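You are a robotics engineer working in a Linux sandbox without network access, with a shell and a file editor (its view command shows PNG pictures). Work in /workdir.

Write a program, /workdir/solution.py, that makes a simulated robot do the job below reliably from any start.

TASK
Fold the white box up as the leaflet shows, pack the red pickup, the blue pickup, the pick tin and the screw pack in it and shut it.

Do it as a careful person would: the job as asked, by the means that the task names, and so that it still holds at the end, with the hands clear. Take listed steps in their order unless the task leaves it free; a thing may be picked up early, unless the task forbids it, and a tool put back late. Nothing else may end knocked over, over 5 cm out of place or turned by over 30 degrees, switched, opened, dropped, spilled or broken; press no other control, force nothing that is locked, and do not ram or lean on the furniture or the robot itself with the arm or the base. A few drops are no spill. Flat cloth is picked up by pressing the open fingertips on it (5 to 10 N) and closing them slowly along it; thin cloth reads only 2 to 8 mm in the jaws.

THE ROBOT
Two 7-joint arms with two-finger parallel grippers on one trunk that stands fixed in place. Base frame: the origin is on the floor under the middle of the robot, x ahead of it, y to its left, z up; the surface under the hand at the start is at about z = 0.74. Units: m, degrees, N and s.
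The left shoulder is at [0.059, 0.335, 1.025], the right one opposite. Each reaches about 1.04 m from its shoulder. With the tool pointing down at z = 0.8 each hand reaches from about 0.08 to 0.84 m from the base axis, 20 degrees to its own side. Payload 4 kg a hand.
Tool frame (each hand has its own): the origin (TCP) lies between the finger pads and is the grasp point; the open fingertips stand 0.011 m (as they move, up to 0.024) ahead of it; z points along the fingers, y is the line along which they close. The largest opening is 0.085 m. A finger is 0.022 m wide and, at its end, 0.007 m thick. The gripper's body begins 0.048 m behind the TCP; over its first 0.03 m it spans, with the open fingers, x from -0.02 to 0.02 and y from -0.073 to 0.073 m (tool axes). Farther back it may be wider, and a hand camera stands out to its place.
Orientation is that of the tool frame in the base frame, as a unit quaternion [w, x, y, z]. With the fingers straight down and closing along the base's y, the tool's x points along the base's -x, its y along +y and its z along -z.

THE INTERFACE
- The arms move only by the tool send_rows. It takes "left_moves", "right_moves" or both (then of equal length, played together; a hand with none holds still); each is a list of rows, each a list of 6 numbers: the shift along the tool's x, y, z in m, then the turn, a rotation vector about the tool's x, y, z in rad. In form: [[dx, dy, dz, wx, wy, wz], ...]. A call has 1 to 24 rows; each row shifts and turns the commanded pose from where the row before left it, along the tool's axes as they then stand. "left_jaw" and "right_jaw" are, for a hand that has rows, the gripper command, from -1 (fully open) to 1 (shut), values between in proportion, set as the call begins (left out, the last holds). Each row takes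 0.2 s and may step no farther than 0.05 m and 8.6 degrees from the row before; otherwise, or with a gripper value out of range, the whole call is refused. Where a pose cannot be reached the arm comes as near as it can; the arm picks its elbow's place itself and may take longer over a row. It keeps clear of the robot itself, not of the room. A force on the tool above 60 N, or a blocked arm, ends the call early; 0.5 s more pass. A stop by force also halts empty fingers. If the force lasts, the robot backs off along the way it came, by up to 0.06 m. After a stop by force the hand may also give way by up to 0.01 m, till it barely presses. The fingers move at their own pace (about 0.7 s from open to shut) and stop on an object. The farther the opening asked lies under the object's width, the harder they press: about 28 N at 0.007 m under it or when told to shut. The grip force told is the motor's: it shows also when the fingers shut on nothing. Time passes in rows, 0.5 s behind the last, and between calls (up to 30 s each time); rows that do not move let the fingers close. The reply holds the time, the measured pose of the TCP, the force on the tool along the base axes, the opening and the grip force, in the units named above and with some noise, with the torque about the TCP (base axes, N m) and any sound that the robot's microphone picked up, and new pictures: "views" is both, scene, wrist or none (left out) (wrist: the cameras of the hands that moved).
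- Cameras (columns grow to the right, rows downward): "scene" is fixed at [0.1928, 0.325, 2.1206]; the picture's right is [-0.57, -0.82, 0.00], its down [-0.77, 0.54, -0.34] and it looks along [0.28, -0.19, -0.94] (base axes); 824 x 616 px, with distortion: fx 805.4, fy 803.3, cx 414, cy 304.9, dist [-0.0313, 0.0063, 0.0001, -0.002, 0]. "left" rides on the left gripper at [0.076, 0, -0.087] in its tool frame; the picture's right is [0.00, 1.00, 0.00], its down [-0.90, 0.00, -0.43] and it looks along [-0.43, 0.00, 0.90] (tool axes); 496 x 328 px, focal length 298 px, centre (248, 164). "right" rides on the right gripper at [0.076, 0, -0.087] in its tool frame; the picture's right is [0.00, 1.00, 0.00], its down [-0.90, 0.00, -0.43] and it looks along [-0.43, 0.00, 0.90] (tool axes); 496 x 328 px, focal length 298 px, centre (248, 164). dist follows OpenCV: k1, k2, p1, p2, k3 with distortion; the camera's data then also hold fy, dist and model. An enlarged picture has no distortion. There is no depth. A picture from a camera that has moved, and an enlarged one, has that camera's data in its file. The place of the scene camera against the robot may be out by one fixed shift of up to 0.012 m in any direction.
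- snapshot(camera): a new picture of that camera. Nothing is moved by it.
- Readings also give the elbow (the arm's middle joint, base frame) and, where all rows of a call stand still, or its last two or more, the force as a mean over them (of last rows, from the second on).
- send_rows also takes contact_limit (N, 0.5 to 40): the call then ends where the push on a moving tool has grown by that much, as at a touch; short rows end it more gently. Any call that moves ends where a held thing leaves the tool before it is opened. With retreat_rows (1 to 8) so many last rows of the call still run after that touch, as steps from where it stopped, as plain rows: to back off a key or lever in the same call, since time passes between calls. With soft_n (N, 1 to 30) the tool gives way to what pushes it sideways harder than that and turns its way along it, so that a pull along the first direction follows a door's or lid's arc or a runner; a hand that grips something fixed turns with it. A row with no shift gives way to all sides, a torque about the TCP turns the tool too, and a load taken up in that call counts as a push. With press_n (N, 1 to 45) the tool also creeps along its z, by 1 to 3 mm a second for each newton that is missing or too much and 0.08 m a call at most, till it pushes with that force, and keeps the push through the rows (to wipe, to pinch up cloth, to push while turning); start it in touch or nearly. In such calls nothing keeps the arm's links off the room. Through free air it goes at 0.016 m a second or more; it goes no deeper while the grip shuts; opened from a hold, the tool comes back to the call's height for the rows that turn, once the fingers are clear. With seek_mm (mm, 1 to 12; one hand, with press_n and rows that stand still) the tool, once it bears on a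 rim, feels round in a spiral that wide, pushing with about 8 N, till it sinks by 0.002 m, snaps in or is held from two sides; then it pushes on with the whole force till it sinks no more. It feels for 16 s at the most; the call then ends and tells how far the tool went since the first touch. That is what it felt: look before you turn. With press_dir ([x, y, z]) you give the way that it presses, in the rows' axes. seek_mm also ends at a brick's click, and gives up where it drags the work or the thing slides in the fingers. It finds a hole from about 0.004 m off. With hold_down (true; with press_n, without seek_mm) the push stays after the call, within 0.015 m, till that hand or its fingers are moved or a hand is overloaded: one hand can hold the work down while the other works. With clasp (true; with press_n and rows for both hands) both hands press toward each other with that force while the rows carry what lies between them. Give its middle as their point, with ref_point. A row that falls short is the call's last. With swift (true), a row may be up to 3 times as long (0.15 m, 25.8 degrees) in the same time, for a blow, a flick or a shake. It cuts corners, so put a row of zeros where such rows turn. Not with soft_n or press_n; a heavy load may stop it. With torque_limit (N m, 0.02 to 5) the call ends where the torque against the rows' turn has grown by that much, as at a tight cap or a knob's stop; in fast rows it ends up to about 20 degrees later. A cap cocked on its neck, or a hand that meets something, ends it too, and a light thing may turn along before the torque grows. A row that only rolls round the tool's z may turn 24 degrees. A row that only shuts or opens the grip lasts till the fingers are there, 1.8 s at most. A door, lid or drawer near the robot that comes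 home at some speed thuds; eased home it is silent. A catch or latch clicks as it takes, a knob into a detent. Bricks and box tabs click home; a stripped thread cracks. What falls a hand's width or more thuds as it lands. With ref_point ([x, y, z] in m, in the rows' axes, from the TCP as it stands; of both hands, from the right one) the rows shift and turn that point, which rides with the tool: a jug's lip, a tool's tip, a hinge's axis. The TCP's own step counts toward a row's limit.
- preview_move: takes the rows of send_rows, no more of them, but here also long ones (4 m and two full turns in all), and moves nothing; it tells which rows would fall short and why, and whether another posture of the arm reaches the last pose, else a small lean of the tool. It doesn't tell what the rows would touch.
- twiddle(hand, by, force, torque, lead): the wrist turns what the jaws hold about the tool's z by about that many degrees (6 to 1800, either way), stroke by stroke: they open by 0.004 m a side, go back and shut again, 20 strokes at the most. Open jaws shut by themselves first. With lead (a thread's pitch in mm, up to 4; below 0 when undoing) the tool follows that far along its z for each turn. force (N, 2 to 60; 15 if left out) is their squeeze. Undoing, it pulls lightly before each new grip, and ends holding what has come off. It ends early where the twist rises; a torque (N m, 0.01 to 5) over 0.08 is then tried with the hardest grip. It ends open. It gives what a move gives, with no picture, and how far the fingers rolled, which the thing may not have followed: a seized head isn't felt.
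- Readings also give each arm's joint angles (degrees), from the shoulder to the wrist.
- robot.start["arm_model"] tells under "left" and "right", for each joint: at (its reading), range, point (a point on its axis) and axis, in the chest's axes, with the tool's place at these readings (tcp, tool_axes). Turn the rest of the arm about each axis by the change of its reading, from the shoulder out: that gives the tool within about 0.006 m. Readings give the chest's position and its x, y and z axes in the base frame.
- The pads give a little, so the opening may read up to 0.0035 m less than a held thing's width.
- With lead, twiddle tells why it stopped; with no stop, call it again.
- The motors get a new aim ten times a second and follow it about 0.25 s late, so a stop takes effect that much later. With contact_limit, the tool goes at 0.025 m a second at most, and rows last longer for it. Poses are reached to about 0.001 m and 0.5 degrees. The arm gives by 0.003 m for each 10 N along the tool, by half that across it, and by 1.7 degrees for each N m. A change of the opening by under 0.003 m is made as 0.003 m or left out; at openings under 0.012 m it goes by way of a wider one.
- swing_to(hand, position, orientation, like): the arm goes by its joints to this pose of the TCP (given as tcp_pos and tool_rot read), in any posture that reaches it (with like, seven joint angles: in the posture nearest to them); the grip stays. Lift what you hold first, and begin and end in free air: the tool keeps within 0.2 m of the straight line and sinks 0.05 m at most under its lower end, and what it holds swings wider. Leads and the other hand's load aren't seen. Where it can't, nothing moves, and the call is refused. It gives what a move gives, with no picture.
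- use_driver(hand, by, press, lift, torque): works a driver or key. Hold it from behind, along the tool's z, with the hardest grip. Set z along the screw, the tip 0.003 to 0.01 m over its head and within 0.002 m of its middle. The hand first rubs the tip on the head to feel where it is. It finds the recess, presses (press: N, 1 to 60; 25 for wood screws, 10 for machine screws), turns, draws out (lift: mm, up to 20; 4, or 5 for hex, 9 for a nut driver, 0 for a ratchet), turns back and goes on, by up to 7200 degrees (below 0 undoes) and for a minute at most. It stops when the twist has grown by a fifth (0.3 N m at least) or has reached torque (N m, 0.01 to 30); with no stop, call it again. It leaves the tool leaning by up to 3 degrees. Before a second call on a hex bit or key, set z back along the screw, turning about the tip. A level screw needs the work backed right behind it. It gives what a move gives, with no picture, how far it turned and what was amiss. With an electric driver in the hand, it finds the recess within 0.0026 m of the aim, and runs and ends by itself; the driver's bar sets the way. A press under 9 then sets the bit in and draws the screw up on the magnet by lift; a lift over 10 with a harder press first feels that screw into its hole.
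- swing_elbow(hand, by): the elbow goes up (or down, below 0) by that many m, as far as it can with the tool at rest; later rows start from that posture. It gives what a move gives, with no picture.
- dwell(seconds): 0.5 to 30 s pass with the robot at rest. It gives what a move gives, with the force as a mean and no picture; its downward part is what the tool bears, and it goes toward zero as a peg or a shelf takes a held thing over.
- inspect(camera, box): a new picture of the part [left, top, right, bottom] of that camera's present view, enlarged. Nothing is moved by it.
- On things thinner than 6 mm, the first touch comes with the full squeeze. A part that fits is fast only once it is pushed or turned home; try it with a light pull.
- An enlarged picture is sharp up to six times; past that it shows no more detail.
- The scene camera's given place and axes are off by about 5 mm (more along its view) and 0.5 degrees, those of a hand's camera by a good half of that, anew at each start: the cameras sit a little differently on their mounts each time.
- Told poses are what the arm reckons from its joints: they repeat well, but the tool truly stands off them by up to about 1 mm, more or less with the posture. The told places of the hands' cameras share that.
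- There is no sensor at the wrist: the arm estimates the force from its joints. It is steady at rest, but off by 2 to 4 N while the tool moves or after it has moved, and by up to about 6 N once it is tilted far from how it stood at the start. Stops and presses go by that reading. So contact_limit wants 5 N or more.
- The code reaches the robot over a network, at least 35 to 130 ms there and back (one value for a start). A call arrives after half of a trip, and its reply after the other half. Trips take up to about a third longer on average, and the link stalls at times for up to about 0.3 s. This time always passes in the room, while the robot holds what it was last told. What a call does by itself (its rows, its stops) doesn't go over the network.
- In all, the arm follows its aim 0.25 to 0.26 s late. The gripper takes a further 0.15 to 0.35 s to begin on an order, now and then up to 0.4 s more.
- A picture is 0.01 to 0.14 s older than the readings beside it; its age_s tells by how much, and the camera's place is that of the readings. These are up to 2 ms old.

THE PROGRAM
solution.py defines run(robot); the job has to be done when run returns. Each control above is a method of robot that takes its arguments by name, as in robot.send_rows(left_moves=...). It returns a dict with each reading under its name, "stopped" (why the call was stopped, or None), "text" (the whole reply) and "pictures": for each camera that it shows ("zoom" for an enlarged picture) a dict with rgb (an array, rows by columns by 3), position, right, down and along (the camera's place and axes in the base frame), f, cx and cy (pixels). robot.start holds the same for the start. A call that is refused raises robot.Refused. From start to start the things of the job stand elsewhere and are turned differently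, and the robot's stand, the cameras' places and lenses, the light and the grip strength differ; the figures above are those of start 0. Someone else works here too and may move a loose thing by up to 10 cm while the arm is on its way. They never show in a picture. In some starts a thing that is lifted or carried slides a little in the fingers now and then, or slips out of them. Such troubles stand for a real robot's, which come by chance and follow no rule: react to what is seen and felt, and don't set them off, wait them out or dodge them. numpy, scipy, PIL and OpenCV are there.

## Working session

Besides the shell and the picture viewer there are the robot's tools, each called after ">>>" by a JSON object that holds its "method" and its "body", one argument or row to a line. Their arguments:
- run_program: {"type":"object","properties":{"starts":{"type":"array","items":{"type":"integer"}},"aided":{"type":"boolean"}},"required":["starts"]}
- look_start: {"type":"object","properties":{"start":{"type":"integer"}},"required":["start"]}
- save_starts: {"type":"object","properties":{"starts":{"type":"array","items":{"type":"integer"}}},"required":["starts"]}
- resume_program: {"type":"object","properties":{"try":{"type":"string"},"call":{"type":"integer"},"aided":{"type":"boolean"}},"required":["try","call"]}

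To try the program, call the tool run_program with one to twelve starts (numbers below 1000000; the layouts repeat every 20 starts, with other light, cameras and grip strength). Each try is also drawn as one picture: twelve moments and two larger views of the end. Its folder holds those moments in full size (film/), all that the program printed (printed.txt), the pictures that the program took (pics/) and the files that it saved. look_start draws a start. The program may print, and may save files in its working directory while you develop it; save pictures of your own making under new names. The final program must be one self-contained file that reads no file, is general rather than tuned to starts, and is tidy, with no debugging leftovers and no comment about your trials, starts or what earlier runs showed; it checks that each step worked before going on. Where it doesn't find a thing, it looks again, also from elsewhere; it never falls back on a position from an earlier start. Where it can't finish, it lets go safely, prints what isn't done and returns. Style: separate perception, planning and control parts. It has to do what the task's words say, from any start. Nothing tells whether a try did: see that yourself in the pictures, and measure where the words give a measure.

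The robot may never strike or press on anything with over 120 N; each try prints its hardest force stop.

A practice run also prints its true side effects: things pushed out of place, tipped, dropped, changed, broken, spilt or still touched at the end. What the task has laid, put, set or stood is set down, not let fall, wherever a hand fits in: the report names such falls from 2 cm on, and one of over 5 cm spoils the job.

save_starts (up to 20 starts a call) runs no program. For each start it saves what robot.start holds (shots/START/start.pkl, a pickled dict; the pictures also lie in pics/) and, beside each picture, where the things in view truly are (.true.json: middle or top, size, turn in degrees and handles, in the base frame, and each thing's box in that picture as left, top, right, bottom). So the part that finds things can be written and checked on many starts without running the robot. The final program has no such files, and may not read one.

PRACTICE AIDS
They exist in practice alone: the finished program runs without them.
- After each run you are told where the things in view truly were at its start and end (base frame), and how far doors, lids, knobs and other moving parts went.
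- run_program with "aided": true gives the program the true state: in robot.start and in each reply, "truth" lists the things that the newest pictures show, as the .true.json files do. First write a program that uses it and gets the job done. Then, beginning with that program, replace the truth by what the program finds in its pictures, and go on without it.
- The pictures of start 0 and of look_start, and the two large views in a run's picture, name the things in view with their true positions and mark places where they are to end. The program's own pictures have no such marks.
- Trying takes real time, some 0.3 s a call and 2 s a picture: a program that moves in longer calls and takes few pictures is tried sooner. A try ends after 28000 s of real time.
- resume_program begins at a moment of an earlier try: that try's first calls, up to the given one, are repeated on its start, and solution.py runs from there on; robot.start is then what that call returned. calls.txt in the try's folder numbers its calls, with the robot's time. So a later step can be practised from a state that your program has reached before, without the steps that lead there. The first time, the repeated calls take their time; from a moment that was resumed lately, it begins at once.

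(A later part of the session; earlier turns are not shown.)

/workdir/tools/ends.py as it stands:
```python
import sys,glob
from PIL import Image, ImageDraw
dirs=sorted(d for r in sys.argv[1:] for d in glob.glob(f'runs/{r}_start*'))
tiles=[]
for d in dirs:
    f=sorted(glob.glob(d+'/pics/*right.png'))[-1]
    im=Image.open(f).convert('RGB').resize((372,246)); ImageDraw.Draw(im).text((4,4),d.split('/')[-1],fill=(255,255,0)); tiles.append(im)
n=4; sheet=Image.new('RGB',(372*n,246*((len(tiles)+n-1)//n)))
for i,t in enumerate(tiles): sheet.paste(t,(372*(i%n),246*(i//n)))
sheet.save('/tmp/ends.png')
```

>>> {"method": "run_program", "body": {
  "starts": [118,138,82,83,84,85,86,87,88,89]
}}

```text
start 118: the program ran to its end; ended at 783 s after 370 calls; force stops 0; side effects: none; picture: runs/107_start118/film.png
truly, at the start (base frame, m): white box middle [0.379, 0.129, 0.741], turned 3.0 degrees; red pickup middle [0.281, -0.121, 0.75], turned 131.0 degrees; white box inside top [0.379, 0.131, 0.743], turned 3.0 degrees; blue pickup middle [0.324, -0.251, 0.75], turned -91.0 degrees; pick tin middle [0.583, -0.21, 0.749], turned 43.0 degrees; screw pack middle [0.471, -0.182, 0.749], turned 174.0 degrees; box leaflet middle [0.622, 0.109, 0.873], turned -90.0 degrees; white box right front ear middle [0.494, 0.031, 0.741], turned to -0.0 degrees (shut 90.0, open 0.0); white box right side middle [0.49, 0.134, 0.741], turned to 0.0 degrees (shut 90.0, open 0.0); cream dome knob middle [0.5, -0.325, 0.749], turned 90.0 degrees; cream dome knob middle [0.43, -0.325, 0.749], turned 90.0 degrees; white box front wall middle [0.384, 0.028, 0.741], turned to -0.0 degrees (shut 90.0, open 0.0); white box wall top middle [0.385, 0.001, 0.741], turned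 to -0.0 degrees (shut 90.0, open 0.0); white box right back ear middle [0.485, 0.234, 0.741], turned to 0.0 degrees (shut 90.0, open 0.0); control pot middle [0.479, -0.39, 0.756], turned -85.0 degrees; cream dome knob middle [0.36, -0.325, 0.749], turned 90.0 degrees
truly, at the end (base frame, m): white box middle [0.4, 0.04, 0.741], turned 0.0 degrees; red pickup middle [0.373, 0.071, 0.753], turned -180.0 degrees; white box inside top [0.4, 0.041, 0.743], turned 0.0 degrees; blue pickup middle [0.369, 0.015, 0.753], turned 0.0 degrees; pick tin middle [0.448, 0.074, 0.752], turned 103.0 degrees; screw pack middle [0.45, 0.013, 0.752], turned -90.0 degrees; white box wall top middle [0.4, -0.034, 0.79], turned to 80.3 degrees (shut 90.0, open 0.0); white box front wall middle [0.4, -0.037, 0.766], turned to 89.5 degrees (shut 90.0, open 0.0); white box inner wall middle [0.4, -0.03, 0.767], turned to 98.8 degrees (shut 90.0, open 0.0); white box lid flap middle [0.4, -0.025, 0.77], turned to 86.9 degrees (shut 90.0, open 0.0); white box lid middle [0.399, 0.047, 0.789], turned to 92.7 degrees (shut 90.0, open 0.0); white box left lid wing middle [0.317, 0.044, 0.771], turned to 87.8 degrees (shut 90.0, open 0.0); white box right lid wing middle [0.482, 0.044, 0.771], turned to 87.7 degrees (shut 90.0, open 0.0); white box left side middle [0.313, 0.039, 0.766], turned to 89.8 degrees (shut 90.0, open 0.0); white box right side middle [0.486, 0.04, 0.766], turned to 89.2 degrees (shut 90.0, open 0.0); cream dome knob middle [0.43, -0.325, 0.749], turned 90.0 degrees
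truly, parts that move: white box right front ear turns from 90 (shut) to 0 (open) degrees: -0 at the start, -6.4 to 136.9 on the way, 89.6 at the end; white box right side turns from 90 (shut) to 0 (open) degrees: 0 at the start, 0 to 137.6 on the way, 89.2 at the end; white box front wall turns from 90 (shut) to 0 (open) degrees: -0 at the start, -0 to 90.6 on the way, 89.5 at the end; white box wall top turns from 90 (shut) to 0 (open) degrees: -0 at the start, -0 to 92.9 on the way, 80.3 at the end; white box right back ear turns from 90 (shut) to 0 (open) degrees: 0 at the start, -6.4 to 147.1 on the way, 89.6 at the end; white box back wall turns from 90 (shut) to 0 (open) degrees: -0 at the start, -1.3 to 90.5 on the way, 87.4 at the end; white box lid turns from 90 (shut) to 0 (open) degrees: 0 at the start, -0.8 to 92.7 on the way, 92.7 at the end; white box right lid wing turns from 90 (shut) to 0 (open) degrees: 0 at the start, 0 to 103 on the way, 87.7 at the end
The box is folded, packed and shut.

start 138: the program ran to its end; ended at 864 s after 411 calls; force stops 0; side effects: none; picture: runs/107_start138/film.png
truly, at the start (base frame, m): white box middle [0.379, 0.129, 0.741], turned 3.0 degrees; red pickup middle [0.281, -0.121, 0.75], turned 131.0 degrees; white box inside top [0.379, 0.131, 0.743], turned 3.0 degrees; blue pickup middle [0.324, -0.251, 0.75], turned -91.0 degrees; pick tin middle [0.583, -0.21, 0.749], turned 43.0 degrees; screw pack middle [0.471, -0.182, 0.749], turned 174.0 degrees; box leaflet middle [0.622, 0.109, 0.873], turned -90.0 degrees; white box right side middle [0.49, 0.134, 0.741], turned to 0.0 degrees (shut 90.0, open 0.0); cream dome knob middle [0.5, -0.325, 0.749], turned 90.0 degrees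; cream dome knob middle [0.43, -0.325, 0.749], turned 90.0 degrees; white box right front ear middle [0.494, 0.031, 0.741], turned to -0.0 degrees (shut 90.0, open 0.0); white box front wall middle [0.384, 0.028, 0.741], turned to -0.0 degrees (shut 90.0, open 0.0); control pot middle [0.479, -0.39, 0.756], turned -85.0 degrees; cream dome knob middle [0.36, -0.325, 0.749], turned 90.0 degrees; control pot middle [0.409, -0.388, 0.756], turned -102.0 degrees; white box wall top middle [0.385, 0.001, 0.741], turned to -0.0 degrees (shut 90.0, open 0.0)
truly, at the end (base frame, m): white box middle [0.4, 0.047, 0.741], turned -1.0 degrees; red pickup middle [0.369, 0.078, 0.753], turned -180.0 degrees; white box inside top [0.4, 0.048, 0.743], turned -1.0 degrees; blue pickup middle [0.369, 0.022, 0.753], turned -1.0 degrees; pick tin middle [0.447, 0.081, 0.752], turned 101.0 degrees; screw pack middle [0.449, 0.021, 0.752], turned 89.0 degrees; white box wall top middle [0.399, -0.027, 0.79], turned to 80.2 degrees (shut 90.0, open 0.0); white box front wall middle [0.399, -0.03, 0.766], turned to 89.5 degrees (shut 90.0, open 0.0); white box inner wall middle [0.399, -0.023, 0.767], turned to 98.8 degrees (shut 90.0, open 0.0); white box lid flap middle [0.399, -0.019, 0.768], turned to 86.4 degrees (shut 90.0, open 0.0); white box lid middle [0.4, 0.054, 0.789], turned to 93.2 degrees (shut 90.0, open 0.0); white box right lid wing middle [0.483, 0.05, 0.77], turned to 87.7 degrees (shut 90.0, open 0.0); white box left lid wing middle [0.317, 0.052, 0.77], turned to 87.8 degrees (shut 90.0, open 0.0); white box right side middle [0.487, 0.046, 0.766], turned to 89.3 degrees (shut 90.0, open 0.0); white box left side middle [0.313, 0.048, 0.766], turned to 89.9 degrees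 (shut 90.0, open 0.0); cream dome knob middle [0.43, -0.325, 0.749], turned 90.0 degrees
truly, parts that move: white box right side turns from 90 (shut) to 0 (open) degrees: 0 at the start, 0 to 138.5 on the way, 89.3 at the end; white box right front ear turns from 90 (shut) to 0 (open) degrees: -0 at the start, -8.3 to 135 on the way, 89.6 at the end; white box front wall turns from 90 (shut) to 0 (open) degrees: -0 at the start, -0 to 90.7 on the way, 89.5 at the end; white box wall top turns from 90 (shut) to 0 (open) degrees: -0 at the start, -0 to 97.2 on the way, 80.2 at the end; white box back wall turns from 90 (shut) to 0 (open) degrees: -0 at the start, -1.4 to 90.5 on the way, 87.4 at the end; white box right back ear turns from 90 (shut) to 0 (open) degrees: 0 at the start, -8.2 to 145.6 on the way, 89.4 at the end; white box lid turns from 90 (shut) to 0 (open) degrees: 0 at the start, -0.6 to 93.2 on the way, 93.2 at the end; white box right lid wing turns from 90 (shut) to 0 (open) degrees: 0 at the start, -0.3 to 103.6 on the way, 87.7 at the end
The box is folded, packed and shut.

start 82: the program ran to its end; ended at 769 s after 373 calls; force stops 0; side effects: none; picture: runs/107_start82/film.png
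truly, at the start (base frame, m): white box middle [0.504, 0.146, 0.741], turned -2.0 degrees; red pickup middle [0.416, -0.113, 0.75], turned 70.0 degrees; white box inside top [0.504, 0.147, 0.743], turned -2.0 degrees; blue pickup middle [0.518, -0.115, 0.75], turned 83.0 degrees; pick tin middle [0.604, -0.086, 0.749], turned -160.0 degrees; screw pack middle [0.676, -0.196, 0.749], turned 71.0 degrees; white box back wall middle [0.508, 0.246, 0.741], turned to -0.0 degrees (shut 90.0, open 0.0); cream dome knob middle [0.51, -0.275, 0.749], turned 90.0 degrees; white box left back ear middle [0.397, 0.25, 0.741], turned to 0.0 degrees (shut 90.0, open 0.0); cream dome knob middle [0.58, -0.275, 0.749], turned 90.0 degrees; white box right back ear middle [0.618, 0.241, 0.741], turned to 0.0 degrees (shut 90.0, open 0.0); white box lid middle [0.512, 0.342, 0.741], turned to 0.0 degrees (shut 90.0, open 0.0); white box left side middle [0.393, 0.15, 0.741], turned to 0.0 degrees (shut 90.0, open 0.0); white box right side middle [0.614, 0.141, 0.741], turned to 0.0 degrees (shut 90.0, open 0.0); white box left lid wing middle [0.412, 0.349, 0.741], turned to 0.0 degrees (shut 90.0, open 0.0); control pot middle [0.489, -0.341, 0.756], turned -82.0 degrees
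truly, at the end (base frame, m): white box middle [0.47, 0.121, 0.741], turned 0.0 degrees; red pickup middle [0.441, 0.15, 0.753], turned 180.0 degrees; white box inside top [0.47, 0.122, 0.743], turned 0.0 degrees; blue pickup middle [0.441, 0.096, 0.753], turned -180.0 degrees; pick tin middle [0.518, 0.156, 0.752], turned -100.0 degrees; screw pack middle [0.52, 0.091, 0.752], turned 90.0 degrees; white box wall top middle [0.471, 0.047, 0.79], turned to 79.7 degrees (shut 90.0, open 0.0); white box front wall middle [0.471, 0.044, 0.766], turned to 89.5 degrees (shut 90.0, open 0.0); white box inner wall middle [0.471, 0.051, 0.767], turned to 99.3 degrees (shut 90.0, open 0.0); white box lid flap middle [0.471, 0.055, 0.77], turned to 86.9 degrees (shut 90.0, open 0.0); white box lid middle [0.47, 0.128, 0.789], turned to 92.7 degrees (shut 90.0, open 0.0); white box left lid wing middle [0.388, 0.125, 0.771], turned to 87.8 degrees (shut 90.0, open 0.0); white box right lid wing middle [0.553, 0.125, 0.771], turned to 87.7 degrees (shut 90.0, open 0.0); white box left side middle [0.384, 0.121, 0.766], turned to 89.7 degrees (shut 90.0, open 0.0); white box right side middle [0.557, 0.121, 0.766], turned to 89.2 degrees (shut 90.0, open 0.0); white box back wall middle [0.47, 0.198, 0.766], turned to 87.4 degrees (shut 90.0, open 0.0)
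truly, parts that move: white box back wall turns from 90 (shut) to 0 (open) degrees: -0 at the start, -1.4 to 90.5 on the way, 87.4 at the end; white box left back ear turns from 90 (shut) to 0 (open) degrees: 0 at the start, -7.2 to 144 on the way, 89.4 at the end; white box right back ear turns from 90 (shut) to 0 (open) degrees: 0 at the start, -4.1 to 146.2 on the way, 89.6 at the end; white box lid turns from 90 (shut) to 0 (open) degrees: 0 at the start, -0.7 to 92.7 on the way, 92.7 at the end; white box left side turns from 90 (shut) to 0 (open) degrees: 0 at the start, 0 to 138 on the way, 89.7 at the end; white box right side turns from 90 (shut) to 0 (open) degrees: 0 at the start, 0 to 136.5 on the way, 89.2 at the end; white box left lid wing turns from 90 (shut) to 0 (open) degrees: 0 at the start, 0 to 103.9 on the way, 87.8 at the end; white box inner wall turns from 90 (shut) to 0 (open) degrees: 0 at the start, 0 to 108.6 on the way, 99.3 at the end
The box is folded, packed and shut.

start 83: the program ran to its end; ended at 819 s after 388 calls; force stops 0; side effects: none; picture: runs/107_start83/film.png
truly, at the start (base frame, m): white box middle [0.508, 0.177, 0.741], turned 19.0 degrees; red pickup middle [0.423, -0.225, 0.75], turned 80.0 degrees; white box inside top [0.507, 0.179, 0.743], turned 19.0 degrees; blue pickup middle [0.439, -0.124, 0.75], turned 17.0 degrees; pick tin middle [0.535, -0.248, 0.749], turned -123.0 degrees; screw pack middle [0.547, -0.089, 0.749], turned 134.0 degrees; cream dome knob middle [0.51, -0.325, 0.749], turned 90.0 degrees; cream dome knob middle [0.58, -0.325, 0.749], turned 90.0 degrees; control pot middle [0.489, -0.391, 0.756], turned -82.0 degrees; cream dome knob middle [0.65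, -0.325, 0.749], turned 90.0 degrees; white box back wall middle [0.475, 0.273, 0.741], turned to -0.0 degrees (shut 90.0, open 0.0); control pot middle [0.559, -0.388, 0.756], turned -102.0 degrees; white box right side middle [0.613, 0.214, 0.741], turned to 0.0 degrees (shut 90.0, open 0.0); white box left side middle [0.403, 0.141, 0.741], turned to 0.0 degrees (shut 90.0, open 0.0); white box right back ear middle [0.58, 0.308, 0.741], turned to 0.0 degrees (shut 90.0, open 0.0); white box left back ear middle [0.371, 0.236, 0.741], turned to 0.0 degrees (shut 90.0, open 0.0)
truly, at the end (base frame, m): white box middle [0.472, 0.106, 0.741], turned 0.0 degrees; red pickup middle [0.441, 0.134, 0.753], turned 179.0 degrees; white box inside top [0.472, 0.107, 0.743], turned 0.0 degrees; blue pickup middle [0.44, 0.079, 0.753], turned -180.0 degrees; pick tin middle [0.517, 0.139, 0.752], turned -62.0 degrees; screw pack middle [0.521, 0.079, 0.752], turned 90.0 degrees; white box wall top middle [0.472, 0.032, 0.79], turned to 79.5 degrees (shut 90.0, open 0.0); white box front wall middle [0.472, 0.029, 0.766], turned to 89.5 degrees (shut 90.0, open 0.0); white box inner wall middle [0.472, 0.036, 0.767], turned to 99.5 degrees (shut 90.0, open 0.0); white box lid flap middle [0.472, 0.04, 0.768], turned to 86.4 degrees (shut 90.0, open 0.0); white box lid middle [0.472, 0.113, 0.789], turned to 93.2 degrees (shut 90.0, open 0.0); white box right lid wing middle [0.555, 0.11, 0.77], turned to 87.7 degrees (shut 90.0, open 0.0); white box left lid wing middle [0.39, 0.11, 0.77], turned to 87.8 degrees (shut 90.0, open 0.0); white box right side middle [0.559, 0.106, 0.766], turned to 89.3 degrees (shut 90.0, open 0.0); white box left side middle [0.386, 0.106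, 0.766], turned to 90.0 degrees (shut 90.0, open 0.0); white box back wall middle [0.472, 0.183, 0.766], turned to 87.4 degrees (shut 90.0, open 0.0)
truly, parts that move: white box back wall turns from 90 (shut) to 0 (open) degrees: -0 at the start, -1.4 to 90.5 on the way, 87.4 at the end; white box right side turns from 90 (shut) to 0 (open) degrees: 0 at the start, 0 to 137.6 on the way, 89.3 at the end; white box left side turns from 90 (shut) to 0 (open) degrees: 0 at the start, 0 to 136.6 on the way, 90 at the end; white box right back ear turns from 90 (shut) to 0 (open) degrees: 0 at the start, -6.3 to 142.5 on the way, 89.4 at the end; white box left back ear turns from 90 (shut) to 0 (open) degrees: 0 at the start, -4.4 to 150.5 on the way, 89.4 at the end; white box inner wall turns from 90 (shut) to 0 (open) degrees: 0 at the start, 0 to 111.4 on the way, 99.5 at the end; white box left lid wing turns from 90 (shut) to 0 (open) degrees: 0 at the start, 0 to 103.1 on the way, 87.8 at the end; white box lid turns from 90 (shut) to 0 (open) degrees: -0 at the start, -0.7 to 93.2 on the way, 93.2 at the end
The box is folded, packed and shut.

start 84: the program ran to its end; ended at 816 s after 375 calls; force stops 0; side effects: none; picture: runs/107_start84/film.png
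truly, at the start (base frame, m): white box middle [0.397, 0.057, 0.741], turned -8.0 degrees; red pickup middle [0.342, -0.267, 0.75], turned -172.0 degrees; white box inside top [0.398, 0.059, 0.743], turned -8.0 degrees; blue pickup middle [0.539, -0.16, 0.75], turned 22.0 degrees; pick tin middle [0.442, -0.179, 0.749], turned 175.0 degrees; screw pack middle [0.543, -0.259, 0.749], turned -70.0 degrees; box leaflet middle [0.711, 0.131, 0.873], turned -90.0 degrees; white box right back ear middle [0.521, 0.14, 0.741], turned to 0.0 degrees (shut 90.0, open 0.0); white box right side middle [0.507, 0.041, 0.741], turned to 0.0 degrees (shut 90.0, open 0.0); white box right lid wing middle [0.526, 0.239, 0.741], turned to 0.0 degrees (shut 90.0, open 0.0); white box back wall middle [0.412, 0.157, 0.741], turned to -0.0 degrees (shut 90.0, open 0.0); cream dome knob middle [0.48, -0.325, 0.749], turned 90.0 degrees; cream dome knob middle [0.41, -0.325, 0.749], turned 90.0 degrees; white box lid middle [0.426, 0.251, 0.741], turned to 0.0 degrees (shut 90.0, open 0.0); control pot middle [0.459, -0.388, 0.756], turned -102.0 degrees; cream dome knob middle [0.55, -0.325, 0.749], turned 90.0 degrees
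truly, at the end (base frame, m): white box middle [0.445, 0.059, 0.741], turned 0.0 degrees; red pickup middle [0.412, 0.089, 0.753], turned -1.0 degrees; white box inside top [0.445, 0.061, 0.743], turned 0.0 degrees; blue pickup middle [0.41, 0.031, 0.753], turned 179.0 degrees; pick tin middle [0.49, 0.091, 0.752], turned -125.0 degrees; screw pack middle [0.493, 0.032, 0.752], turned -91.0 degrees; white box wall top middle [0.444, -0.014, 0.79], turned to 80.0 degrees (shut 90.0, open 0.0); white box front wall middle [0.444, -0.017, 0.766], turned to 89.5 degrees (shut 90.0, open 0.0); white box inner wall middle [0.444, -0.01, 0.767], turned to 99.0 degrees (shut 90.0, open 0.0); white box lid flap middle [0.444, -0.006, 0.769], turned to 86.9 degrees (shut 90.0, open 0.0); white box lid middle [0.445, 0.066, 0.789], turned to 92.8 degrees (shut 90.0, open 0.0); white box left lid wing middle [0.362, 0.064, 0.771], turned to 87.8 degrees (shut 90.0, open 0.0); white box left side middle [0.358, 0.06, 0.766], turned to 89.8 degrees (shut 90.0, open 0.0); white box right lid wing middle [0.528, 0.063, 0.771], turned to 87.7 degrees (shut 90.0, open 0.0); white box right side middle [0.532, 0.059, 0.766], turned to 89.2 degrees (shut 90.0, open 0.0); cream dome knob middle [0.41, -0.325, 0.749], turned 90.0 degrees
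truly, parts that move: white box right back ear turns from 90 (shut) to 0 (open) degrees: 0 at the start, -5.8 to 143.1 on the way, 89.7 at the end; white box right side turns from 90 (shut) to 0 (open) degrees: 0 at the start, 0 to 137.3 on the way, 89.2 at the end; white box right lid wing turns from 90 (shut) to 0 (open) degrees: 0 at the start, -0.1 to 103.6 on the way, 87.7 at the end; white box back wall turns from 90 (shut) to 0 (open) degrees: -0 at the start, -1.4 to 90.5 on the way, 87.4 at the end; white box lid turns from 90 (shut) to 0 (open) degrees: 0 at the start, -0.8 to 92.8 on the way, 92.8 at the end; white box left lid wing turns from 90 (shut) to 0 (open) degrees: 0 at the start, 0 to 103.1 on the way, 87.8 at the end; white box inner wall turns from 90 (shut) to 0 (open) degrees: 0 at the start, 0 to 109.7 on the way, 99 at the end; white box lid flap turns from 90 (shut) to 0 (open) degrees: 0 at the start, -0.6 to 107.1 on the way, 86.9 at the end
The box is folded, packed and shut.

start 85: the program ran to its end; ended at 964 s after 462 calls; force stops 0; side effects: none; picture: runs/107_start85/film.png
truly, at the start (base frame, m): white box middle [0.53, 0.274, 0.741], turned 0.0 degrees; red pickup middle [0.53, 0.039, 0.75], turned -81.0 degrees; white box inside top [0.53, 0.276, 0.743], turned 0.0 degrees; blue pickup middle [0.701, -0.074, 0.75], turned -3.0 degrees; pick tin middle [0.559, -0.083, 0.749], turned 23.0 degrees; screw pack middle [0.675, 0.052, 0.749], turned -117.0 degrees; cream dome knob middle [0.56, -0.175, 0.749], turned 90.0 degrees; control pot middle [0.539, -0.241, 0.756], turned -82.0 degrees; cream dome knob middle [0.63, -0.175, 0.749], turned 90.0 degrees; control pot middle [0.609, -0.239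, 0.756], turned -102.0 degrees; cream dome knob middle [0.7, -0.175, 0.749], turned 90.0 degrees; control pot middle [0.679, -0.241, 0.756], turned -85.0 degrees; white box left side middle [0.419, 0.274, 0.741], turned to -0.0 degrees (shut 90.0, open 0.0); white box left back ear middle [0.419, 0.375, 0.741], turned to 0.0 degrees (shut 90.0, open 0.0); white box back wall middle [0.53, 0.375, 0.741], turned to -0.0 degrees (shut 90.0, open 0.0); jack socket middle [0.745, -0.24, 0.755], turned -96.0 degrees
truly, at the end (base frame, m): white box middle [0.507, 0.118, 0.741], turned 0.0 degrees; red pickup middle [0.479, 0.147, 0.753], turned 0.0 degrees; white box inside top [0.507, 0.12, 0.743], turned 0.0 degrees; blue pickup middle [0.476, 0.093, 0.753], turned 179.0 degrees; pick tin middle [0.555, 0.152, 0.752], turned 63.0 degrees; screw pack middle [0.557, 0.09, 0.752], turned -90.0 degrees; white box wall top middle [0.507, 0.045, 0.79], turned to 80.8 degrees (shut 90.0, open 0.0); white box front wall middle [0.507, 0.041, 0.766], turned to 89.5 degrees (shut 90.0, open 0.0); white box inner wall middle [0.507, 0.048, 0.767], turned to 98.2 degrees (shut 90.0, open 0.0); white box lid flap middle [0.507, 0.053, 0.769], turned to 86.6 degrees (shut 90.0, open 0.0); white box lid middle [0.507, 0.125, 0.789], turned to 93.1 degrees (shut 90.0, open 0.0); cream dome knob middle [0.63, -0.175, 0.749], turned 90.0 degrees; white box right lid wing middle [0.59, 0.122, 0.771], turned to 87.7 degrees (shut 90.0, open 0.0); white box left lid wing middle [0.424, 0.123, 0.771], turned to 87.8 degrees (shut 90.0, open 0.0); white box right side middle [0.594, 0.118, 0.766], turned to 89.3 degrees (shut 90.0, open 0.0); white box left side middle [0.42, 0.119, 0.766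], turned to 89.9 degrees (shut 90.0, open 0.0)
truly, parts that move: white box left side turns from 90 (shut) to 0 (open) degrees: -0 at the start, -0 to 136.2 on the way, 89.9 at the end; white box left back ear turns from 90 (shut) to 0 (open) degrees: 0 at the start, -3.5 to 148.5 on the way, 89.4 at the end; white box back wall turns from 90 (shut) to 0 (open) degrees: -0 at the start, -1.4 to 90.5 on the way, 87.4 at the end; white box left front ear turns from 90 (shut) to 0 (open) degrees: -0 at the start, -3.5 to 130.2 on the way, 89.6 at the end; white box inner wall turns from 90 (shut) to 0 (open) degrees: 0 at the start, 0 to 110.5 on the way, 98.2 at the end; white box front wall turns from 90 (shut) to 0 (open) degrees: -0 at the start, -0 to 90.5 on the way, 89.5 at the end; white box wall top turns from 90 (shut) to 0 (open) degrees: -0 at the start, -0 to 97 on the way, 80.8 at the end; white box left lid wing turns from 90 (shut) to 0 (open) degrees: 0 at the start, 0 to 103.5 on the way, 87.8 at the end
The box is folded, packed and shut.

start 86: the program ran to its end; ended at 958 s after 449 calls; force stops 0; side effects: none; picture: runs/107_start86/film.png
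truly, at the start (base frame, m): white box middle [0.358, 0.239, 0.741], turned -27.0 degrees; red pickup middle [0.265, -0.052, 0.75], turned -155.0 degrees; white box inside top [0.359, 0.241, 0.743], turned -27.0 degrees; blue pickup middle [0.529, 0.086, 0.75], turned 66.0 degrees; pick tin middle [0.461, -0.154, 0.749], turned 137.0 degrees; screw pack middle [0.371, -0.046, 0.749], turned -180.0 degrees; white box right lid wing middle [0.539, 0.37, 0.741], turned to 0.0 degrees (shut 90.0, open 0.0); white box right back ear middle [0.502, 0.277, 0.741], turned to 0.0 degrees (shut 90.0, open 0.0); box leaflet middle [0.69, 0.197, 0.873], turned -90.0 degrees; white box right front ear middle [0.409, 0.097, 0.741], turned to -0.0 degrees (shut 90.0, open 0.0); white box lid middle [0.449, 0.413, 0.741], turned to 0.0 degrees (shut 90.0, open 0.0); cream dome knob middle [0.43, -0.225, 0.749], turned 90.0 degrees; cream dome knob middle [0.5, -0.225, 0.749], turned 90.0 degrees; white box back wall middle [0.405, 0.329, 0.741], turned to -0.0 degrees (shut 90.0, open 0.0); cream dome knob middle [0.36, -0.225, 0.749], turned 90.0 degrees; white box lid flap middle [0.491, 0.494, 0.741], turned to 0.0 degrees (shut 90.0, open 0.0)
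truly, at the end (base frame, m): white box middle [0.392, 0.211, 0.741], turned -1.0 degrees; red pickup middle [0.363, 0.24, 0.753], turned 0.0 degrees; white box inside top [0.392, 0.213, 0.743], turned -1.0 degrees; blue pickup middle [0.36, 0.183, 0.753], turned 179.0 degrees; pick tin middle [0.438, 0.243, 0.752], turned -165.0 degrees; screw pack middle [0.441, 0.184, 0.752], turned 89.0 degrees; white box wall top middle [0.391, 0.137, 0.79], turned to 80.4 degrees (shut 90.0, open 0.0); white box front wall middle [0.391, 0.134, 0.766], turned to 89.5 degrees (shut 90.0, open 0.0); white box lid flap middle [0.391, 0.146, 0.771], turned to 87.5 degrees (shut 90.0, open 0.0); white box inner wall middle [0.391, 0.141, 0.767], turned to 98.7 degrees (shut 90.0, open 0.0); white box lid middle [0.392, 0.218, 0.79], turned to 92.1 degrees (shut 90.0, open 0.0); white box left lid wing middle [0.309, 0.215, 0.772], turned to 87.8 degrees (shut 90.0, open 0.0); white box right lid wing middle [0.475, 0.214, 0.772], turned to 87.6 degrees (shut 90.0, open 0.0); white box left side middle [0.306, 0.212, 0.766], turned to 89.9 degrees (shut 90.0, open 0.0); white box right side middle [0.479, 0.21, 0.766], turned to 89.1 degrees (shut 90.0, open 0.0); white box back wall middle [0.393, 0.289, 0.766], turned to 87.4 degrees (shut 90.0, open 0.0)
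truly, parts that move: white box right lid wing turns from 90 (shut) to 0 (open) degrees: 0 at the start, 0 to 103.5 on the way, 87.6 at the end; white box right back ear turns from 90 (shut) to 0 (open) degrees: 0 at the start, -5.8 to 146.7 on the way, 89.4 at the end; white box right front ear turns from 90 (shut) to 0 (open) degrees: -0 at the start, -5.8 to 134.7 on the way, 89.6 at the end; white box lid turns from 90 (shut) to 0 (open) degrees: 0 at the start, -0.7 to 92.1 on the way, 92.1 at the end; white box back wall turns from 90 (shut) to 0 (open) degrees: -0 at the start, -1.6 to 90.5 on the way, 87.4 at the end; white box lid flap turns from 90 (shut) to 0 (open) degrees: 0 at the start, -0.9 to 106.6 on the way, 87.5 at the end; white box inner wall turns from 90 (shut) to 0 (open) degrees: 0 at the start, 0 to 108.7 on the way, 98.7 at the end; white box wall top turns from 90 (shut) to 0 (open) degrees: -0 at the start, -0 to 95.9 on the way, 80.4 at the end
The box is folded, packed and shut.

start 87: the program ran to its end; ended at 1016 s after 478 calls; force stops 0; side effects: none; picture: runs/107_start87/film.png
truly, at the start (base frame, m): white box middle [0.54, 0.189, 0.741], turned 7.0 degrees; red pickup middle [0.572, -0.117, 0.75], turned 95.0 degrees; white box inside top [0.539, 0.191, 0.743], turned 7.0 degrees; blue pickup middle [0.49, -0.075, 0.75], turned 50.0 degrees; pick tin middle [0.669, -0.054, 0.749], turned 131.0 degrees; screw pack middle [0.779, -0.075, 0.749], turned -13.0 degrees; cream dome knob middle [0.51, -0.225, 0.749], turned 90.0 degrees; cream dome knob middle [0.58, -0.225, 0.749], turned 90.0 degrees; control pot middle [0.489, -0.291, 0.756], turned -82.0 degrees; control pot middle [0.559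, -0.289, 0.756], turned -102.0 degrees; white box left side middle [0.43, 0.176, 0.741], turned to 0.0 degrees (shut 90.0, open 0.0); cream dome knob middle [0.65, -0.225, 0.749], turned 90.0 degrees; white box left front ear middle [0.442, 0.075, 0.741], turned to -0.0 degrees (shut 90.0, open 0.0); control pot middle [0.629, -0.291, 0.756], turned -85.0 degrees; white box left back ear middle [0.418, 0.276, 0.741], turned to 0.0 degrees (shut 90.0, open 0.0); white box front wall middle [0.551, 0.089, 0.741], turned to -0.0 degrees (shut 90.0, open 0.0)
truly, at the end (base frame, m): white box middle [0.47, 0.117, 0.741], turned 0.0 degrees; red pickup middle [0.444, 0.148, 0.753], turned 180.0 degrees; white box inside top [0.47, 0.118, 0.743], turned 0.0 degrees; blue pickup middle [0.439, 0.092, 0.753], turned 179.0 degrees; pick tin middle [0.517, 0.151, 0.752], turned -171.0 degrees; screw pack middle [0.519, 0.09, 0.752], turned 90.0 degrees; white box wall top middle [0.469, 0.043, 0.79], turned to 79.0 degrees (shut 90.0, open 0.0); white box front wall middle [0.469, 0.04, 0.766], turned to 89.5 degrees (shut 90.0, open 0.0); white box inner wall middle [0.469, 0.047, 0.767], turned to 99.9 degrees (shut 90.0, open 0.0); white box lid flap middle [0.469, 0.051, 0.77], turned to 87.0 degrees (shut 90.0, open 0.0); white box lid middle [0.47, 0.124, 0.79], turned to 92.6 degrees (shut 90.0, open 0.0); white box left lid wing middle [0.387, 0.121, 0.771], turned to 87.8 degrees (shut 90.0, open 0.0); white box right lid wing middle [0.552, 0.12, 0.771], turned to 87.6 degrees (shut 90.0, open 0.0); white box left side middle [0.383, 0.117, 0.766], turned to 89.8 degrees (shut 90.0, open 0.0); white box right side middle [0.556, 0.116, 0.766], turned to 89.2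 degrees (shut 90.0, open 0.0); control pot middle [0.489, -0.291, 0.756], turned -82.0 degrees
truly, parts that move: white box left side turns from 90 (shut) to 0 (open) degrees: 0 at the start, 0 to 135.7 on the way, 89.8 at the end; white box left front ear turns from 90 (shut) to 0 (open) degrees: -0 at the start, -2.6 to 134.5 on the way, 89.6 at the end; white box left back ear turns from 90 (shut) to 0 (open) degrees: 0 at the start, -2.5 to 146.6 on the way, 89.4 at the end; white box front wall turns from 90 (shut) to 0 (open) degrees: -0 at the start, -0 to 90.6 on the way, 89.5 at the end; white box back wall turns from 90 (shut) to 0 (open) degrees: -0 at the start, -1.4 to 90.5 on the way, 87.3 at the end; white box left lid wing turns from 90 (shut) to 0 (open) degrees: 0 at the start, -0.2 to 103.6 on the way, 87.8 at the end; white box lid turns from 90 (shut) to 0 (open) degrees: 0 at the start, -0.6 to 92.6 on the way, 92.6 at the end; white box lid flap turns from 90 (shut) to 0 (open) degrees: 0 at the start, -0.8 to 107.2 on the way, 87 at the end
Trouble while trying to pack the things: the right hand cannot follow its path.
The box is folded, packed and shut.

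start 88: the program ran to its end; ended at 930 s after 462 calls; force stops 0; side effects: none; picture: runs/107_start88/film.png
truly, at the start (base frame, m): white box middle [0.58, 0.283, 0.741], turned 2.0 degrees; red pickup middle [0.467, -0.093, 0.75], turned -2.0 degrees; white box inside top [0.58, 0.285, 0.743], turned 2.0 degrees; blue pickup middle [0.488, 0.034, 0.75], turned 166.0 degrees; pick tin middle [0.587, -0.133, 0.749], turned 105.0 degrees; screw pack middle [0.765, -0.072, 0.749], turned 144.0 degrees; cream dome knob middle [0.51, -0.225, 0.749], turned 90.0 degrees; cream dome knob middle [0.58, -0.225, 0.749], turned 90.0 degrees; control pot middle [0.489, -0.291, 0.756], turned -82.0 degrees; cream dome knob middle [0.65, -0.225, 0.749], turned 90.0 degrees; control pot middle [0.559, -0.289, 0.756], turned -102.0 degrees; control pot middle [0.629, -0.291, 0.756], turned -85.0 degrees; white box left side middle [0.469, 0.279, 0.741], turned to 0.0 degrees (shut 90.0, open 0.0); white box left back ear middle [0.466, 0.379, 0.741], turned to 0.0 degrees (shut 90.0, open 0.0); white box left front ear middle [0.473, 0.177, 0.741], turned to -0.0 degrees (shut 90.0, open 0.0); jack socket middle [0.695, -0.29, 0.755], turned -96.0 degrees
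truly, at the end (base frame, m): white box middle [0.478, 0.138, 0.741], turned 0.0 degrees; red pickup middle [0.45, 0.168, 0.753], turned 180.0 degrees; white box inside top [0.478, 0.139, 0.743], turned 0.0 degrees; blue pickup middle [0.448, 0.111, 0.753], turned 180.0 degrees; pick tin middle [0.525, 0.172, 0.752], turned 165.0 degrees; screw pack middle [0.529, 0.112, 0.752], turned 91.0 degrees; white box wall top middle [0.479, 0.064, 0.79], turned to 80.7 degrees (shut 90.0, open 0.0); white box front wall middle [0.479, 0.061, 0.766], turned to 89.5 degrees (shut 90.0, open 0.0); white box inner wall middle [0.479, 0.068, 0.767], turned to 98.4 degrees (shut 90.0, open 0.0); white box lid flap middle [0.479, 0.072, 0.769], turned to 86.7 degrees (shut 90.0, open 0.0); white box lid middle [0.478, 0.145, 0.789], turned to 93.0 degrees (shut 90.0, open 0.0); white box right lid wing middle [0.561, 0.142, 0.771], turned to 87.7 degrees (shut 90.0, open 0.0); white box left lid wing middle [0.396, 0.142, 0.771], turned to 87.8 degrees (shut 90.0, open 0.0); white box right side middle [0.565, 0.138, 0.766], turned to 89.3 degrees (shut 90.0, open 0.0); white box left side middle [0.392, 0.137, 0.766], turned to 89.8 degrees (shut 90.0, open 0.0); cream dome knob middle [0.58, -0.225, 0.749], turned 90.0 degrees
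truly, parts that move: white box left side turns from 90 (shut) to 0 (open) degrees: 0 at the start, 0 to 136 on the way, 89.8 at the end; white box left back ear turns from 90 (shut) to 0 (open) degrees: 0 at the start, -3.1 to 147.4 on the way, 89.4 at the end; white box left front ear turns from 90 (shut) to 0 (open) degrees: -0 at the start, -3.1 to 131.6 on the way, 89.6 at the end; white box front wall turns from 90 (shut) to 0 (open) degrees: -0 at the start, -0 to 90.6 on the way, 89.5 at the end; white box wall top turns from 90 (shut) to 0 (open) degrees: -0 at the start, -0 to 97.5 on the way, 80.7 at the end; white box inner wall turns from 90 (shut) to 0 (open) degrees: 0 at the start, 0 to 111.4 on the way, 98.4 at the end; white box back wall turns from 90 (shut) to 0 (open) degrees: -0 at the start, -1.4 to 90.4 on the way, 87.4 at the end; white box left lid wing turns from 90 (shut) to 0 (open) degrees: 0 at the start, 0 to 103.8 on the way, 87.8 at the end
The box is folded, packed and shut.

start 89: the program ran to its end; ended at 818 s after 400 calls; force stops 0; side effects: none; picture: runs/107_start89/film.png
truly, at the start (base frame, m): white box middle [0.486, 0.24, 0.741], turned -8.0 degrees; red pickup middle [0.382, -0.205, 0.75], turned 162.0 degrees; white box inside top [0.486, 0.242, 0.743], turned -8.0 degrees; blue pickup middle [0.513, -0.035, 0.75], turned -171.0 degrees; pick tin middle [0.482, -0.123, 0.749], turned 72.0 degrees; screw pack middle [0.58, -0.162, 0.749], turned 37.0 degrees; white box right side middle [0.596, 0.225, 0.741], turned to 0.0 degrees (shut 90.0, open 0.0); white box right back ear middle [0.609, 0.324, 0.741], turned to 0.0 degrees (shut 90.0, open 0.0); white box back wall middle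 [0.5, 0.34, 0.741], turned to -0.0 degrees (shut 90.0, open 0.0); box leaflet middle [0.734, 0.129, 0.873], turned -99.0 degrees; white box right front ear middle [0.582, 0.123, 0.741], turned to -0.0 degrees (shut 90.0, open 0.0); white box right lid wing middle [0.613, 0.424, 0.741], turned to 0.0 degrees (shut 90.0, open 0.0); white box front wall middle [0.473, 0.14, 0.741], turned to -0.0 degrees (shut 90.0, open 0.0); white box lid middle [0.513, 0.434, 0.741], turned to 0.0 degrees (shut 90.0, open 0.0); white box wall top middle [0.469, 0.113, 0.741], turned to -0.0 degrees (shut 90.0, open 0.0); white box left side middle [0.377, 0.255, 0.741], turned to 0.0 degrees (shut 90.0, open 0.0)
truly, at the end (base frame, m): white box middle [0.463, 0.132, 0.741], turned 1.0 degrees; red pickup middle [0.432, 0.163, 0.753], turned -179.0 degrees; white box inside top [0.463, 0.134, 0.743], turned 1.0 degrees; blue pickup middle [0.432, 0.107, 0.753], turned 1.0 degrees; pick tin middle [0.512, 0.168, 0.752], turned 134.0 degrees; screw pack middle [0.512, 0.106, 0.752], turned 91.0 degrees; white box wall top middle [0.464, 0.058, 0.79], turned to 78.7 degrees (shut 90.0, open 0.0); white box front wall middle [0.464, 0.055, 0.766], turned to 89.5 degrees (shut 90.0, open 0.0); white box inner wall middle [0.464, 0.062, 0.767], turned to 100.3 degrees (shut 90.0, open 0.0); white box lid flap middle [0.464, 0.067, 0.77], turned to 86.9 degrees (shut 90.0, open 0.0); white box lid middle [0.463, 0.139, 0.789], turned to 92.7 degrees (shut 90.0, open 0.0); white box left lid wing middle [0.38, 0.135, 0.771], turned to 87.8 degrees (shut 90.0, open 0.0); white box right lid wing middle [0.545, 0.137, 0.771], turned to 87.7 degrees (shut 90.0, open 0.0); white box left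 side middle [0.376, 0.131, 0.766], turned to 89.7 degrees (shut 90.0, open 0.0); white box right side middle [0.55, 0.133, 0.766], turned to 89.2 degrees (shut 90.0, open 0.0); cream dome knob middle [0.46, -0.225, 0.749], turned 90.0 degrees
truly, parts that move: white box right side turns from 90 (shut) to 0 (open) degrees: 0 at the start, 0 to 137.9 on the way, 89.2 at the end; white box right back ear turns from 90 (shut) to 0 (open) degrees: 0 at the start, -6.9 to 144.8 on the way, 89.7 at the end; white box back wall turns from 90 (shut) to 0 (open) degrees: -0 at the start, -1.5 to 90.5 on the way, 87.4 at the end; white box right front ear turns from 90 (shut) to 0 (open) degrees: -0 at the start, -7 to 134.6 on the way, 89.6 at the end; white box right lid wing turns from 90 (shut) to 0 (open) degrees: 0 at the start, 0 to 103.4 on the way, 87.7 at the end; white box front wall turns from 90 (shut) to 0 (open) degrees: -0 at the start, -0 to 90.6 on the way, 89.5 at the end; white box lid turns from 90 (shut) to 0 (open) degrees: 0 at the start, -0.7 to 92.7 on the way, 92.7 at the end; white box wall top turns from 90 (shut) to 0 (open) degrees: -0 at the start, -0 to 92.2 on the way, 78.7 at the end
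Trouble while trying to raise the back wall and fold the wings and the tuck flap: the left hand has no hold on the lid.
The box is folded, packed and shut.
```

```bash
cd /workdir && cp solution.py keep/solution_107.py && cp -r src keep/src_107; python3 tools/ends.py 107; ./mk
```

```text
(no output)
```

View /tmp/ends.png

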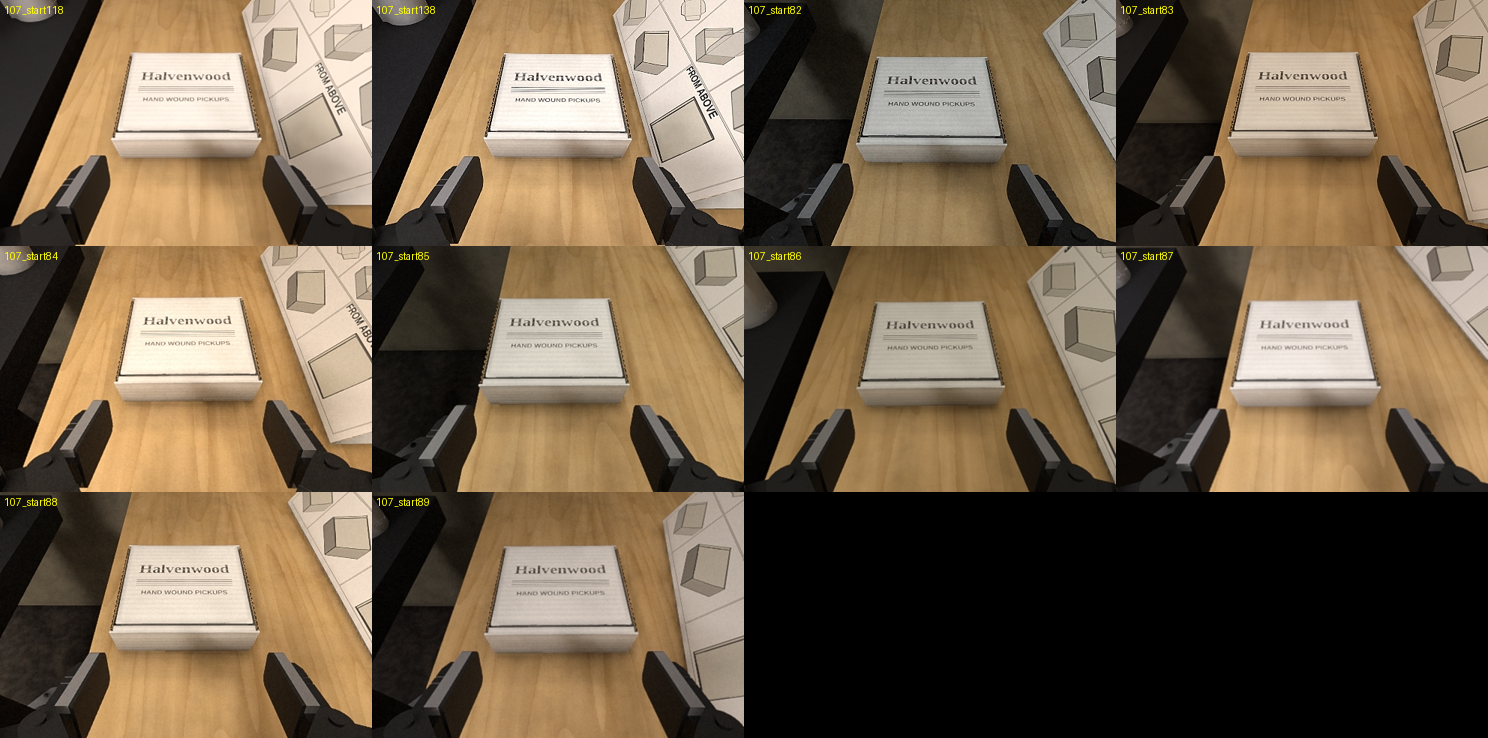

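>>> {"method": "run_program", "body": {
  "starts": [87,89],
  "aided": true
}}

```text
start 87: the program ran to its end; ended at 1035 s after 491 calls; force stops 0; side effects: none; picture: runs/108_start87/film.png
truly, at the start (base frame, m): white box middle [0.54, 0.189, 0.741], turned 7.0 degrees; red pickup middle [0.572, -0.117, 0.75], turned 95.0 degrees; white box inside top [0.539, 0.191, 0.743], turned 7.0 degrees; blue pickup middle [0.49, -0.075, 0.75], turned 50.0 degrees; pick tin middle [0.669, -0.054, 0.749], turned 131.0 degrees; screw pack middle [0.779, -0.075, 0.749], turned -13.0 degrees; cream dome knob middle [0.51, -0.225, 0.749], turned 90.0 degrees; cream dome knob middle [0.58, -0.225, 0.749], turned 90.0 degrees; control pot middle [0.489, -0.291, 0.756], turned -82.0 degrees; control pot middle [0.559, -0.289, 0.756], turned -102.0 degrees; white box left side middle [0.43, 0.176, 0.741], turned to 0.0 degrees (shut 90.0, open 0.0); cream dome knob middle [0.65, -0.225, 0.749], turned 90.0 degrees; white box left front ear middle [0.442, 0.075, 0.741], turned to -0.0 degrees (shut 90.0, open 0.0); control pot middle [0.629, -0.291, 0.756], turned -85.0 degrees; white box left back ear middle [0.418, 0.276, 0.741], turned to 0.0 degrees (shut 90.0, open 0.0); white box front wall middle [0.551, 0.089, 0.741], turned to -0.0 degrees (shut 90.0, open 0.0)
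truly, at the end (base frame, m): white box middle [0.477, 0.124, 0.741], turned 0.0 degrees; red pickup middle [0.449, 0.155, 0.753], turned 180.0 degrees; white box inside top [0.477, 0.125, 0.743], turned 0.0 degrees; blue pickup middle [0.445, 0.098, 0.753], turned 179.0 degrees; pick tin middle [0.524, 0.158, 0.752], turned -170.0 degrees; screw pack middle [0.526, 0.099, 0.752], turned 90.0 degrees; white box wall top middle [0.477, 0.05, 0.79], turned to 80.3 degrees (shut 90.0, open 0.0); white box front wall middle [0.477, 0.047, 0.766], turned to 89.5 degrees (shut 90.0, open 0.0); white box inner wall middle [0.477, 0.054, 0.767], turned to 98.7 degrees (shut 90.0, open 0.0); white box lid flap middle [0.477, 0.058, 0.77], turned to 87.0 degrees (shut 90.0, open 0.0); white box lid middle [0.477, 0.131, 0.789], turned to 92.6 degrees (shut 90.0, open 0.0); white box left lid wing middle [0.394, 0.128, 0.771], turned to 87.8 degrees (shut 90.0, open 0.0); white box right lid wing middle [0.56, 0.127, 0.771], turned to 87.6 degrees (shut 90.0, open 0.0); white box left side middle [0.391, 0.124, 0.766], turned to 89.9 degrees (shut 90.0, open 0.0); cream dome knob middle [0.51, -0.225, 0.749], turned 90.0 degrees; white box right side middle [0.564, 0.123, 0.766], turned to 89.2 degrees (shut 90.0, open 0.0)
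truly, parts that move: white box left side turns from 90 (shut) to 0 (open) degrees: 0 at the start, 0 to 131.7 on the way, 89.9 at the end; white box left front ear turns from 90 (shut) to 0 (open) degrees: -0 at the start, -0 to 133.9 on the way, 89.6 at the end; white box left back ear turns from 90 (shut) to 0 (open) degrees: 0 at the start, 0 to 146.3 on the way, 89.4 at the end; white box front wall turns from 90 (shut) to 0 (open) degrees: -0 at the start, -0 to 90.6 on the way, 89.5 at the end; white box back wall turns from 90 (shut) to 0 (open) degrees: -0 at the start, -1.4 to 90.5 on the way, 87.3 at the end; white box left lid wing turns from 90 (shut) to 0 (open) degrees: 0 at the start, 0 to 103.6 on the way, 87.8 at the end; white box lid turns from 90 (shut) to 0 (open) degrees: 0 at the start, -0.6 to 92.6 on the way, 92.6 at the end; white box lid flap turns from 90 (shut) to 0 (open) degrees: 0 at the start, -1 to 106.7 on the way, 87 at the end
Trouble while trying to pack the things: the right hand cannot follow its path.
DONE

start 89: the program ran to its end; ended at 833 s after 411 calls; force stops 0; side effects: none; picture: runs/108_start89/film.png
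truly, at the start (base frame, m): white box middle [0.486, 0.24, 0.741], turned -8.0 degrees; red pickup middle [0.382, -0.205, 0.75], turned 162.0 degrees; white box inside top [0.486, 0.242, 0.743], turned -8.0 degrees; blue pickup middle [0.513, -0.035, 0.75], turned -171.0 degrees; pick tin middle [0.482, -0.123, 0.749], turned 72.0 degrees; screw pack middle [0.58, -0.162, 0.749], turned 37.0 degrees; white box right side middle [0.596, 0.225, 0.741], turned to 0.0 degrees (shut 90.0, open 0.0); white box right back ear middle [0.609, 0.324, 0.741], turned to 0.0 degrees (shut 90.0, open 0.0); white box back wall middle [0.5, 0.34, 0.741], turned to -0.0 degrees (shut 90.0, open 0.0); box leaflet middle [0.734, 0.129, 0.873], turned -99.0 degrees; white box right front ear middle [0.582, 0.123, 0.741], turned to -0.0 degrees (shut 90.0, open 0.0); white box right lid wing middle [0.613, 0.424, 0.741], turned to 0.0 degrees (shut 90.0, open 0.0); white box front wall middle [0.473, 0.14, 0.741], turned to -0.0 degrees (shut 90.0, open 0.0); white box lid middle [0.513, 0.434, 0.741], turned to 0.0 degrees (shut 90.0, open 0.0); white box wall top middle [0.469, 0.113, 0.741], turned to -0.0 degrees (shut 90.0, open 0.0); white box left side middle [0.377, 0.255, 0.741], turned to 0.0 degrees (shut 90.0, open 0.0)
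truly, at the end (base frame, m): white box middle [0.456, 0.126, 0.741], turned 0.0 degrees; red pickup middle [0.427, 0.157, 0.753], turned 179.0 degrees; white box inside top [0.456, 0.127, 0.743], turned 0.0 degrees; blue pickup middle [0.424, 0.1, 0.753], turned 0.0 degrees; pick tin middle [0.503, 0.16, 0.752], turned 131.0 degrees; screw pack middle [0.504, 0.099, 0.752], turned 90.0 degrees; white box wall top middle [0.455, 0.052, 0.79], turned to 78.9 degrees (shut 90.0, open 0.0); white box front wall middle [0.455, 0.049, 0.766], turned to 89.5 degrees (shut 90.0, open 0.0); white box inner wall middle [0.455, 0.056, 0.767], turned to 100.1 degrees (shut 90.0, open 0.0); white box lid flap middle [0.455, 0.06, 0.769], turned to 86.8 degrees (shut 90.0, open 0.0); white box lid middle [0.456, 0.133, 0.789], turned to 92.9 degrees (shut 90.0, open 0.0); cream dome knob middle [0.46, -0.225, 0.749], turned 90.0 degrees; white box left lid wing middle [0.373, 0.13, 0.771], turned to 87.7 degrees (shut 90.0, open 0.0); white box right lid wing middle [0.538, 0.129, 0.771], turned to 87.7 degrees (shut 90.0, open 0.0); white box left side middle [0.369, 0.126, 0.766], turned to 89.4 degrees (shut 90.0, open 0.0); white box right side middle [0.542, 0.125, 0.766], turned to 89.2 degrees (shut 90.0, open 0.0)
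truly, parts that move: white box right side turns from 90 (shut) to 0 (open) degrees: 0 at the start, 0 to 137.5 on the way, 89.2 at the end; white box right back ear turns from 90 (shut) to 0 (open) degrees: 0 at the start, -6.2 to 144.9 on the way, 89.6 at the end; white box back wall turns from 90 (shut) to 0 (open) degrees: -0 at the start, -1.5 to 90.4 on the way, 87.4 at the end; white box right front ear turns from 90 (shut) to 0 (open) degrees: -0 at the start, -6.2 to 136.7 on the way, 89.6 at the end; white box right lid wing turns from 90 (shut) to 0 (open) degrees: 0 at the start, 0 to 104 on the way, 87.7 at the end; white box front wall turns from 90 (shut) to 0 (open) degrees: -0 at the start, -0 to 90.6 on the way, 89.5 at the end; white box lid turns from 90 (shut) to 0 (open) degrees: 0 at the start, -0.7 to 92.9 on the way, 92.9 at the end; white box wall top turns from 90 (shut) to 0 (open) degrees: -0 at the start, -0 to 97.8 on the way, 78.9 at the end
DONE
```

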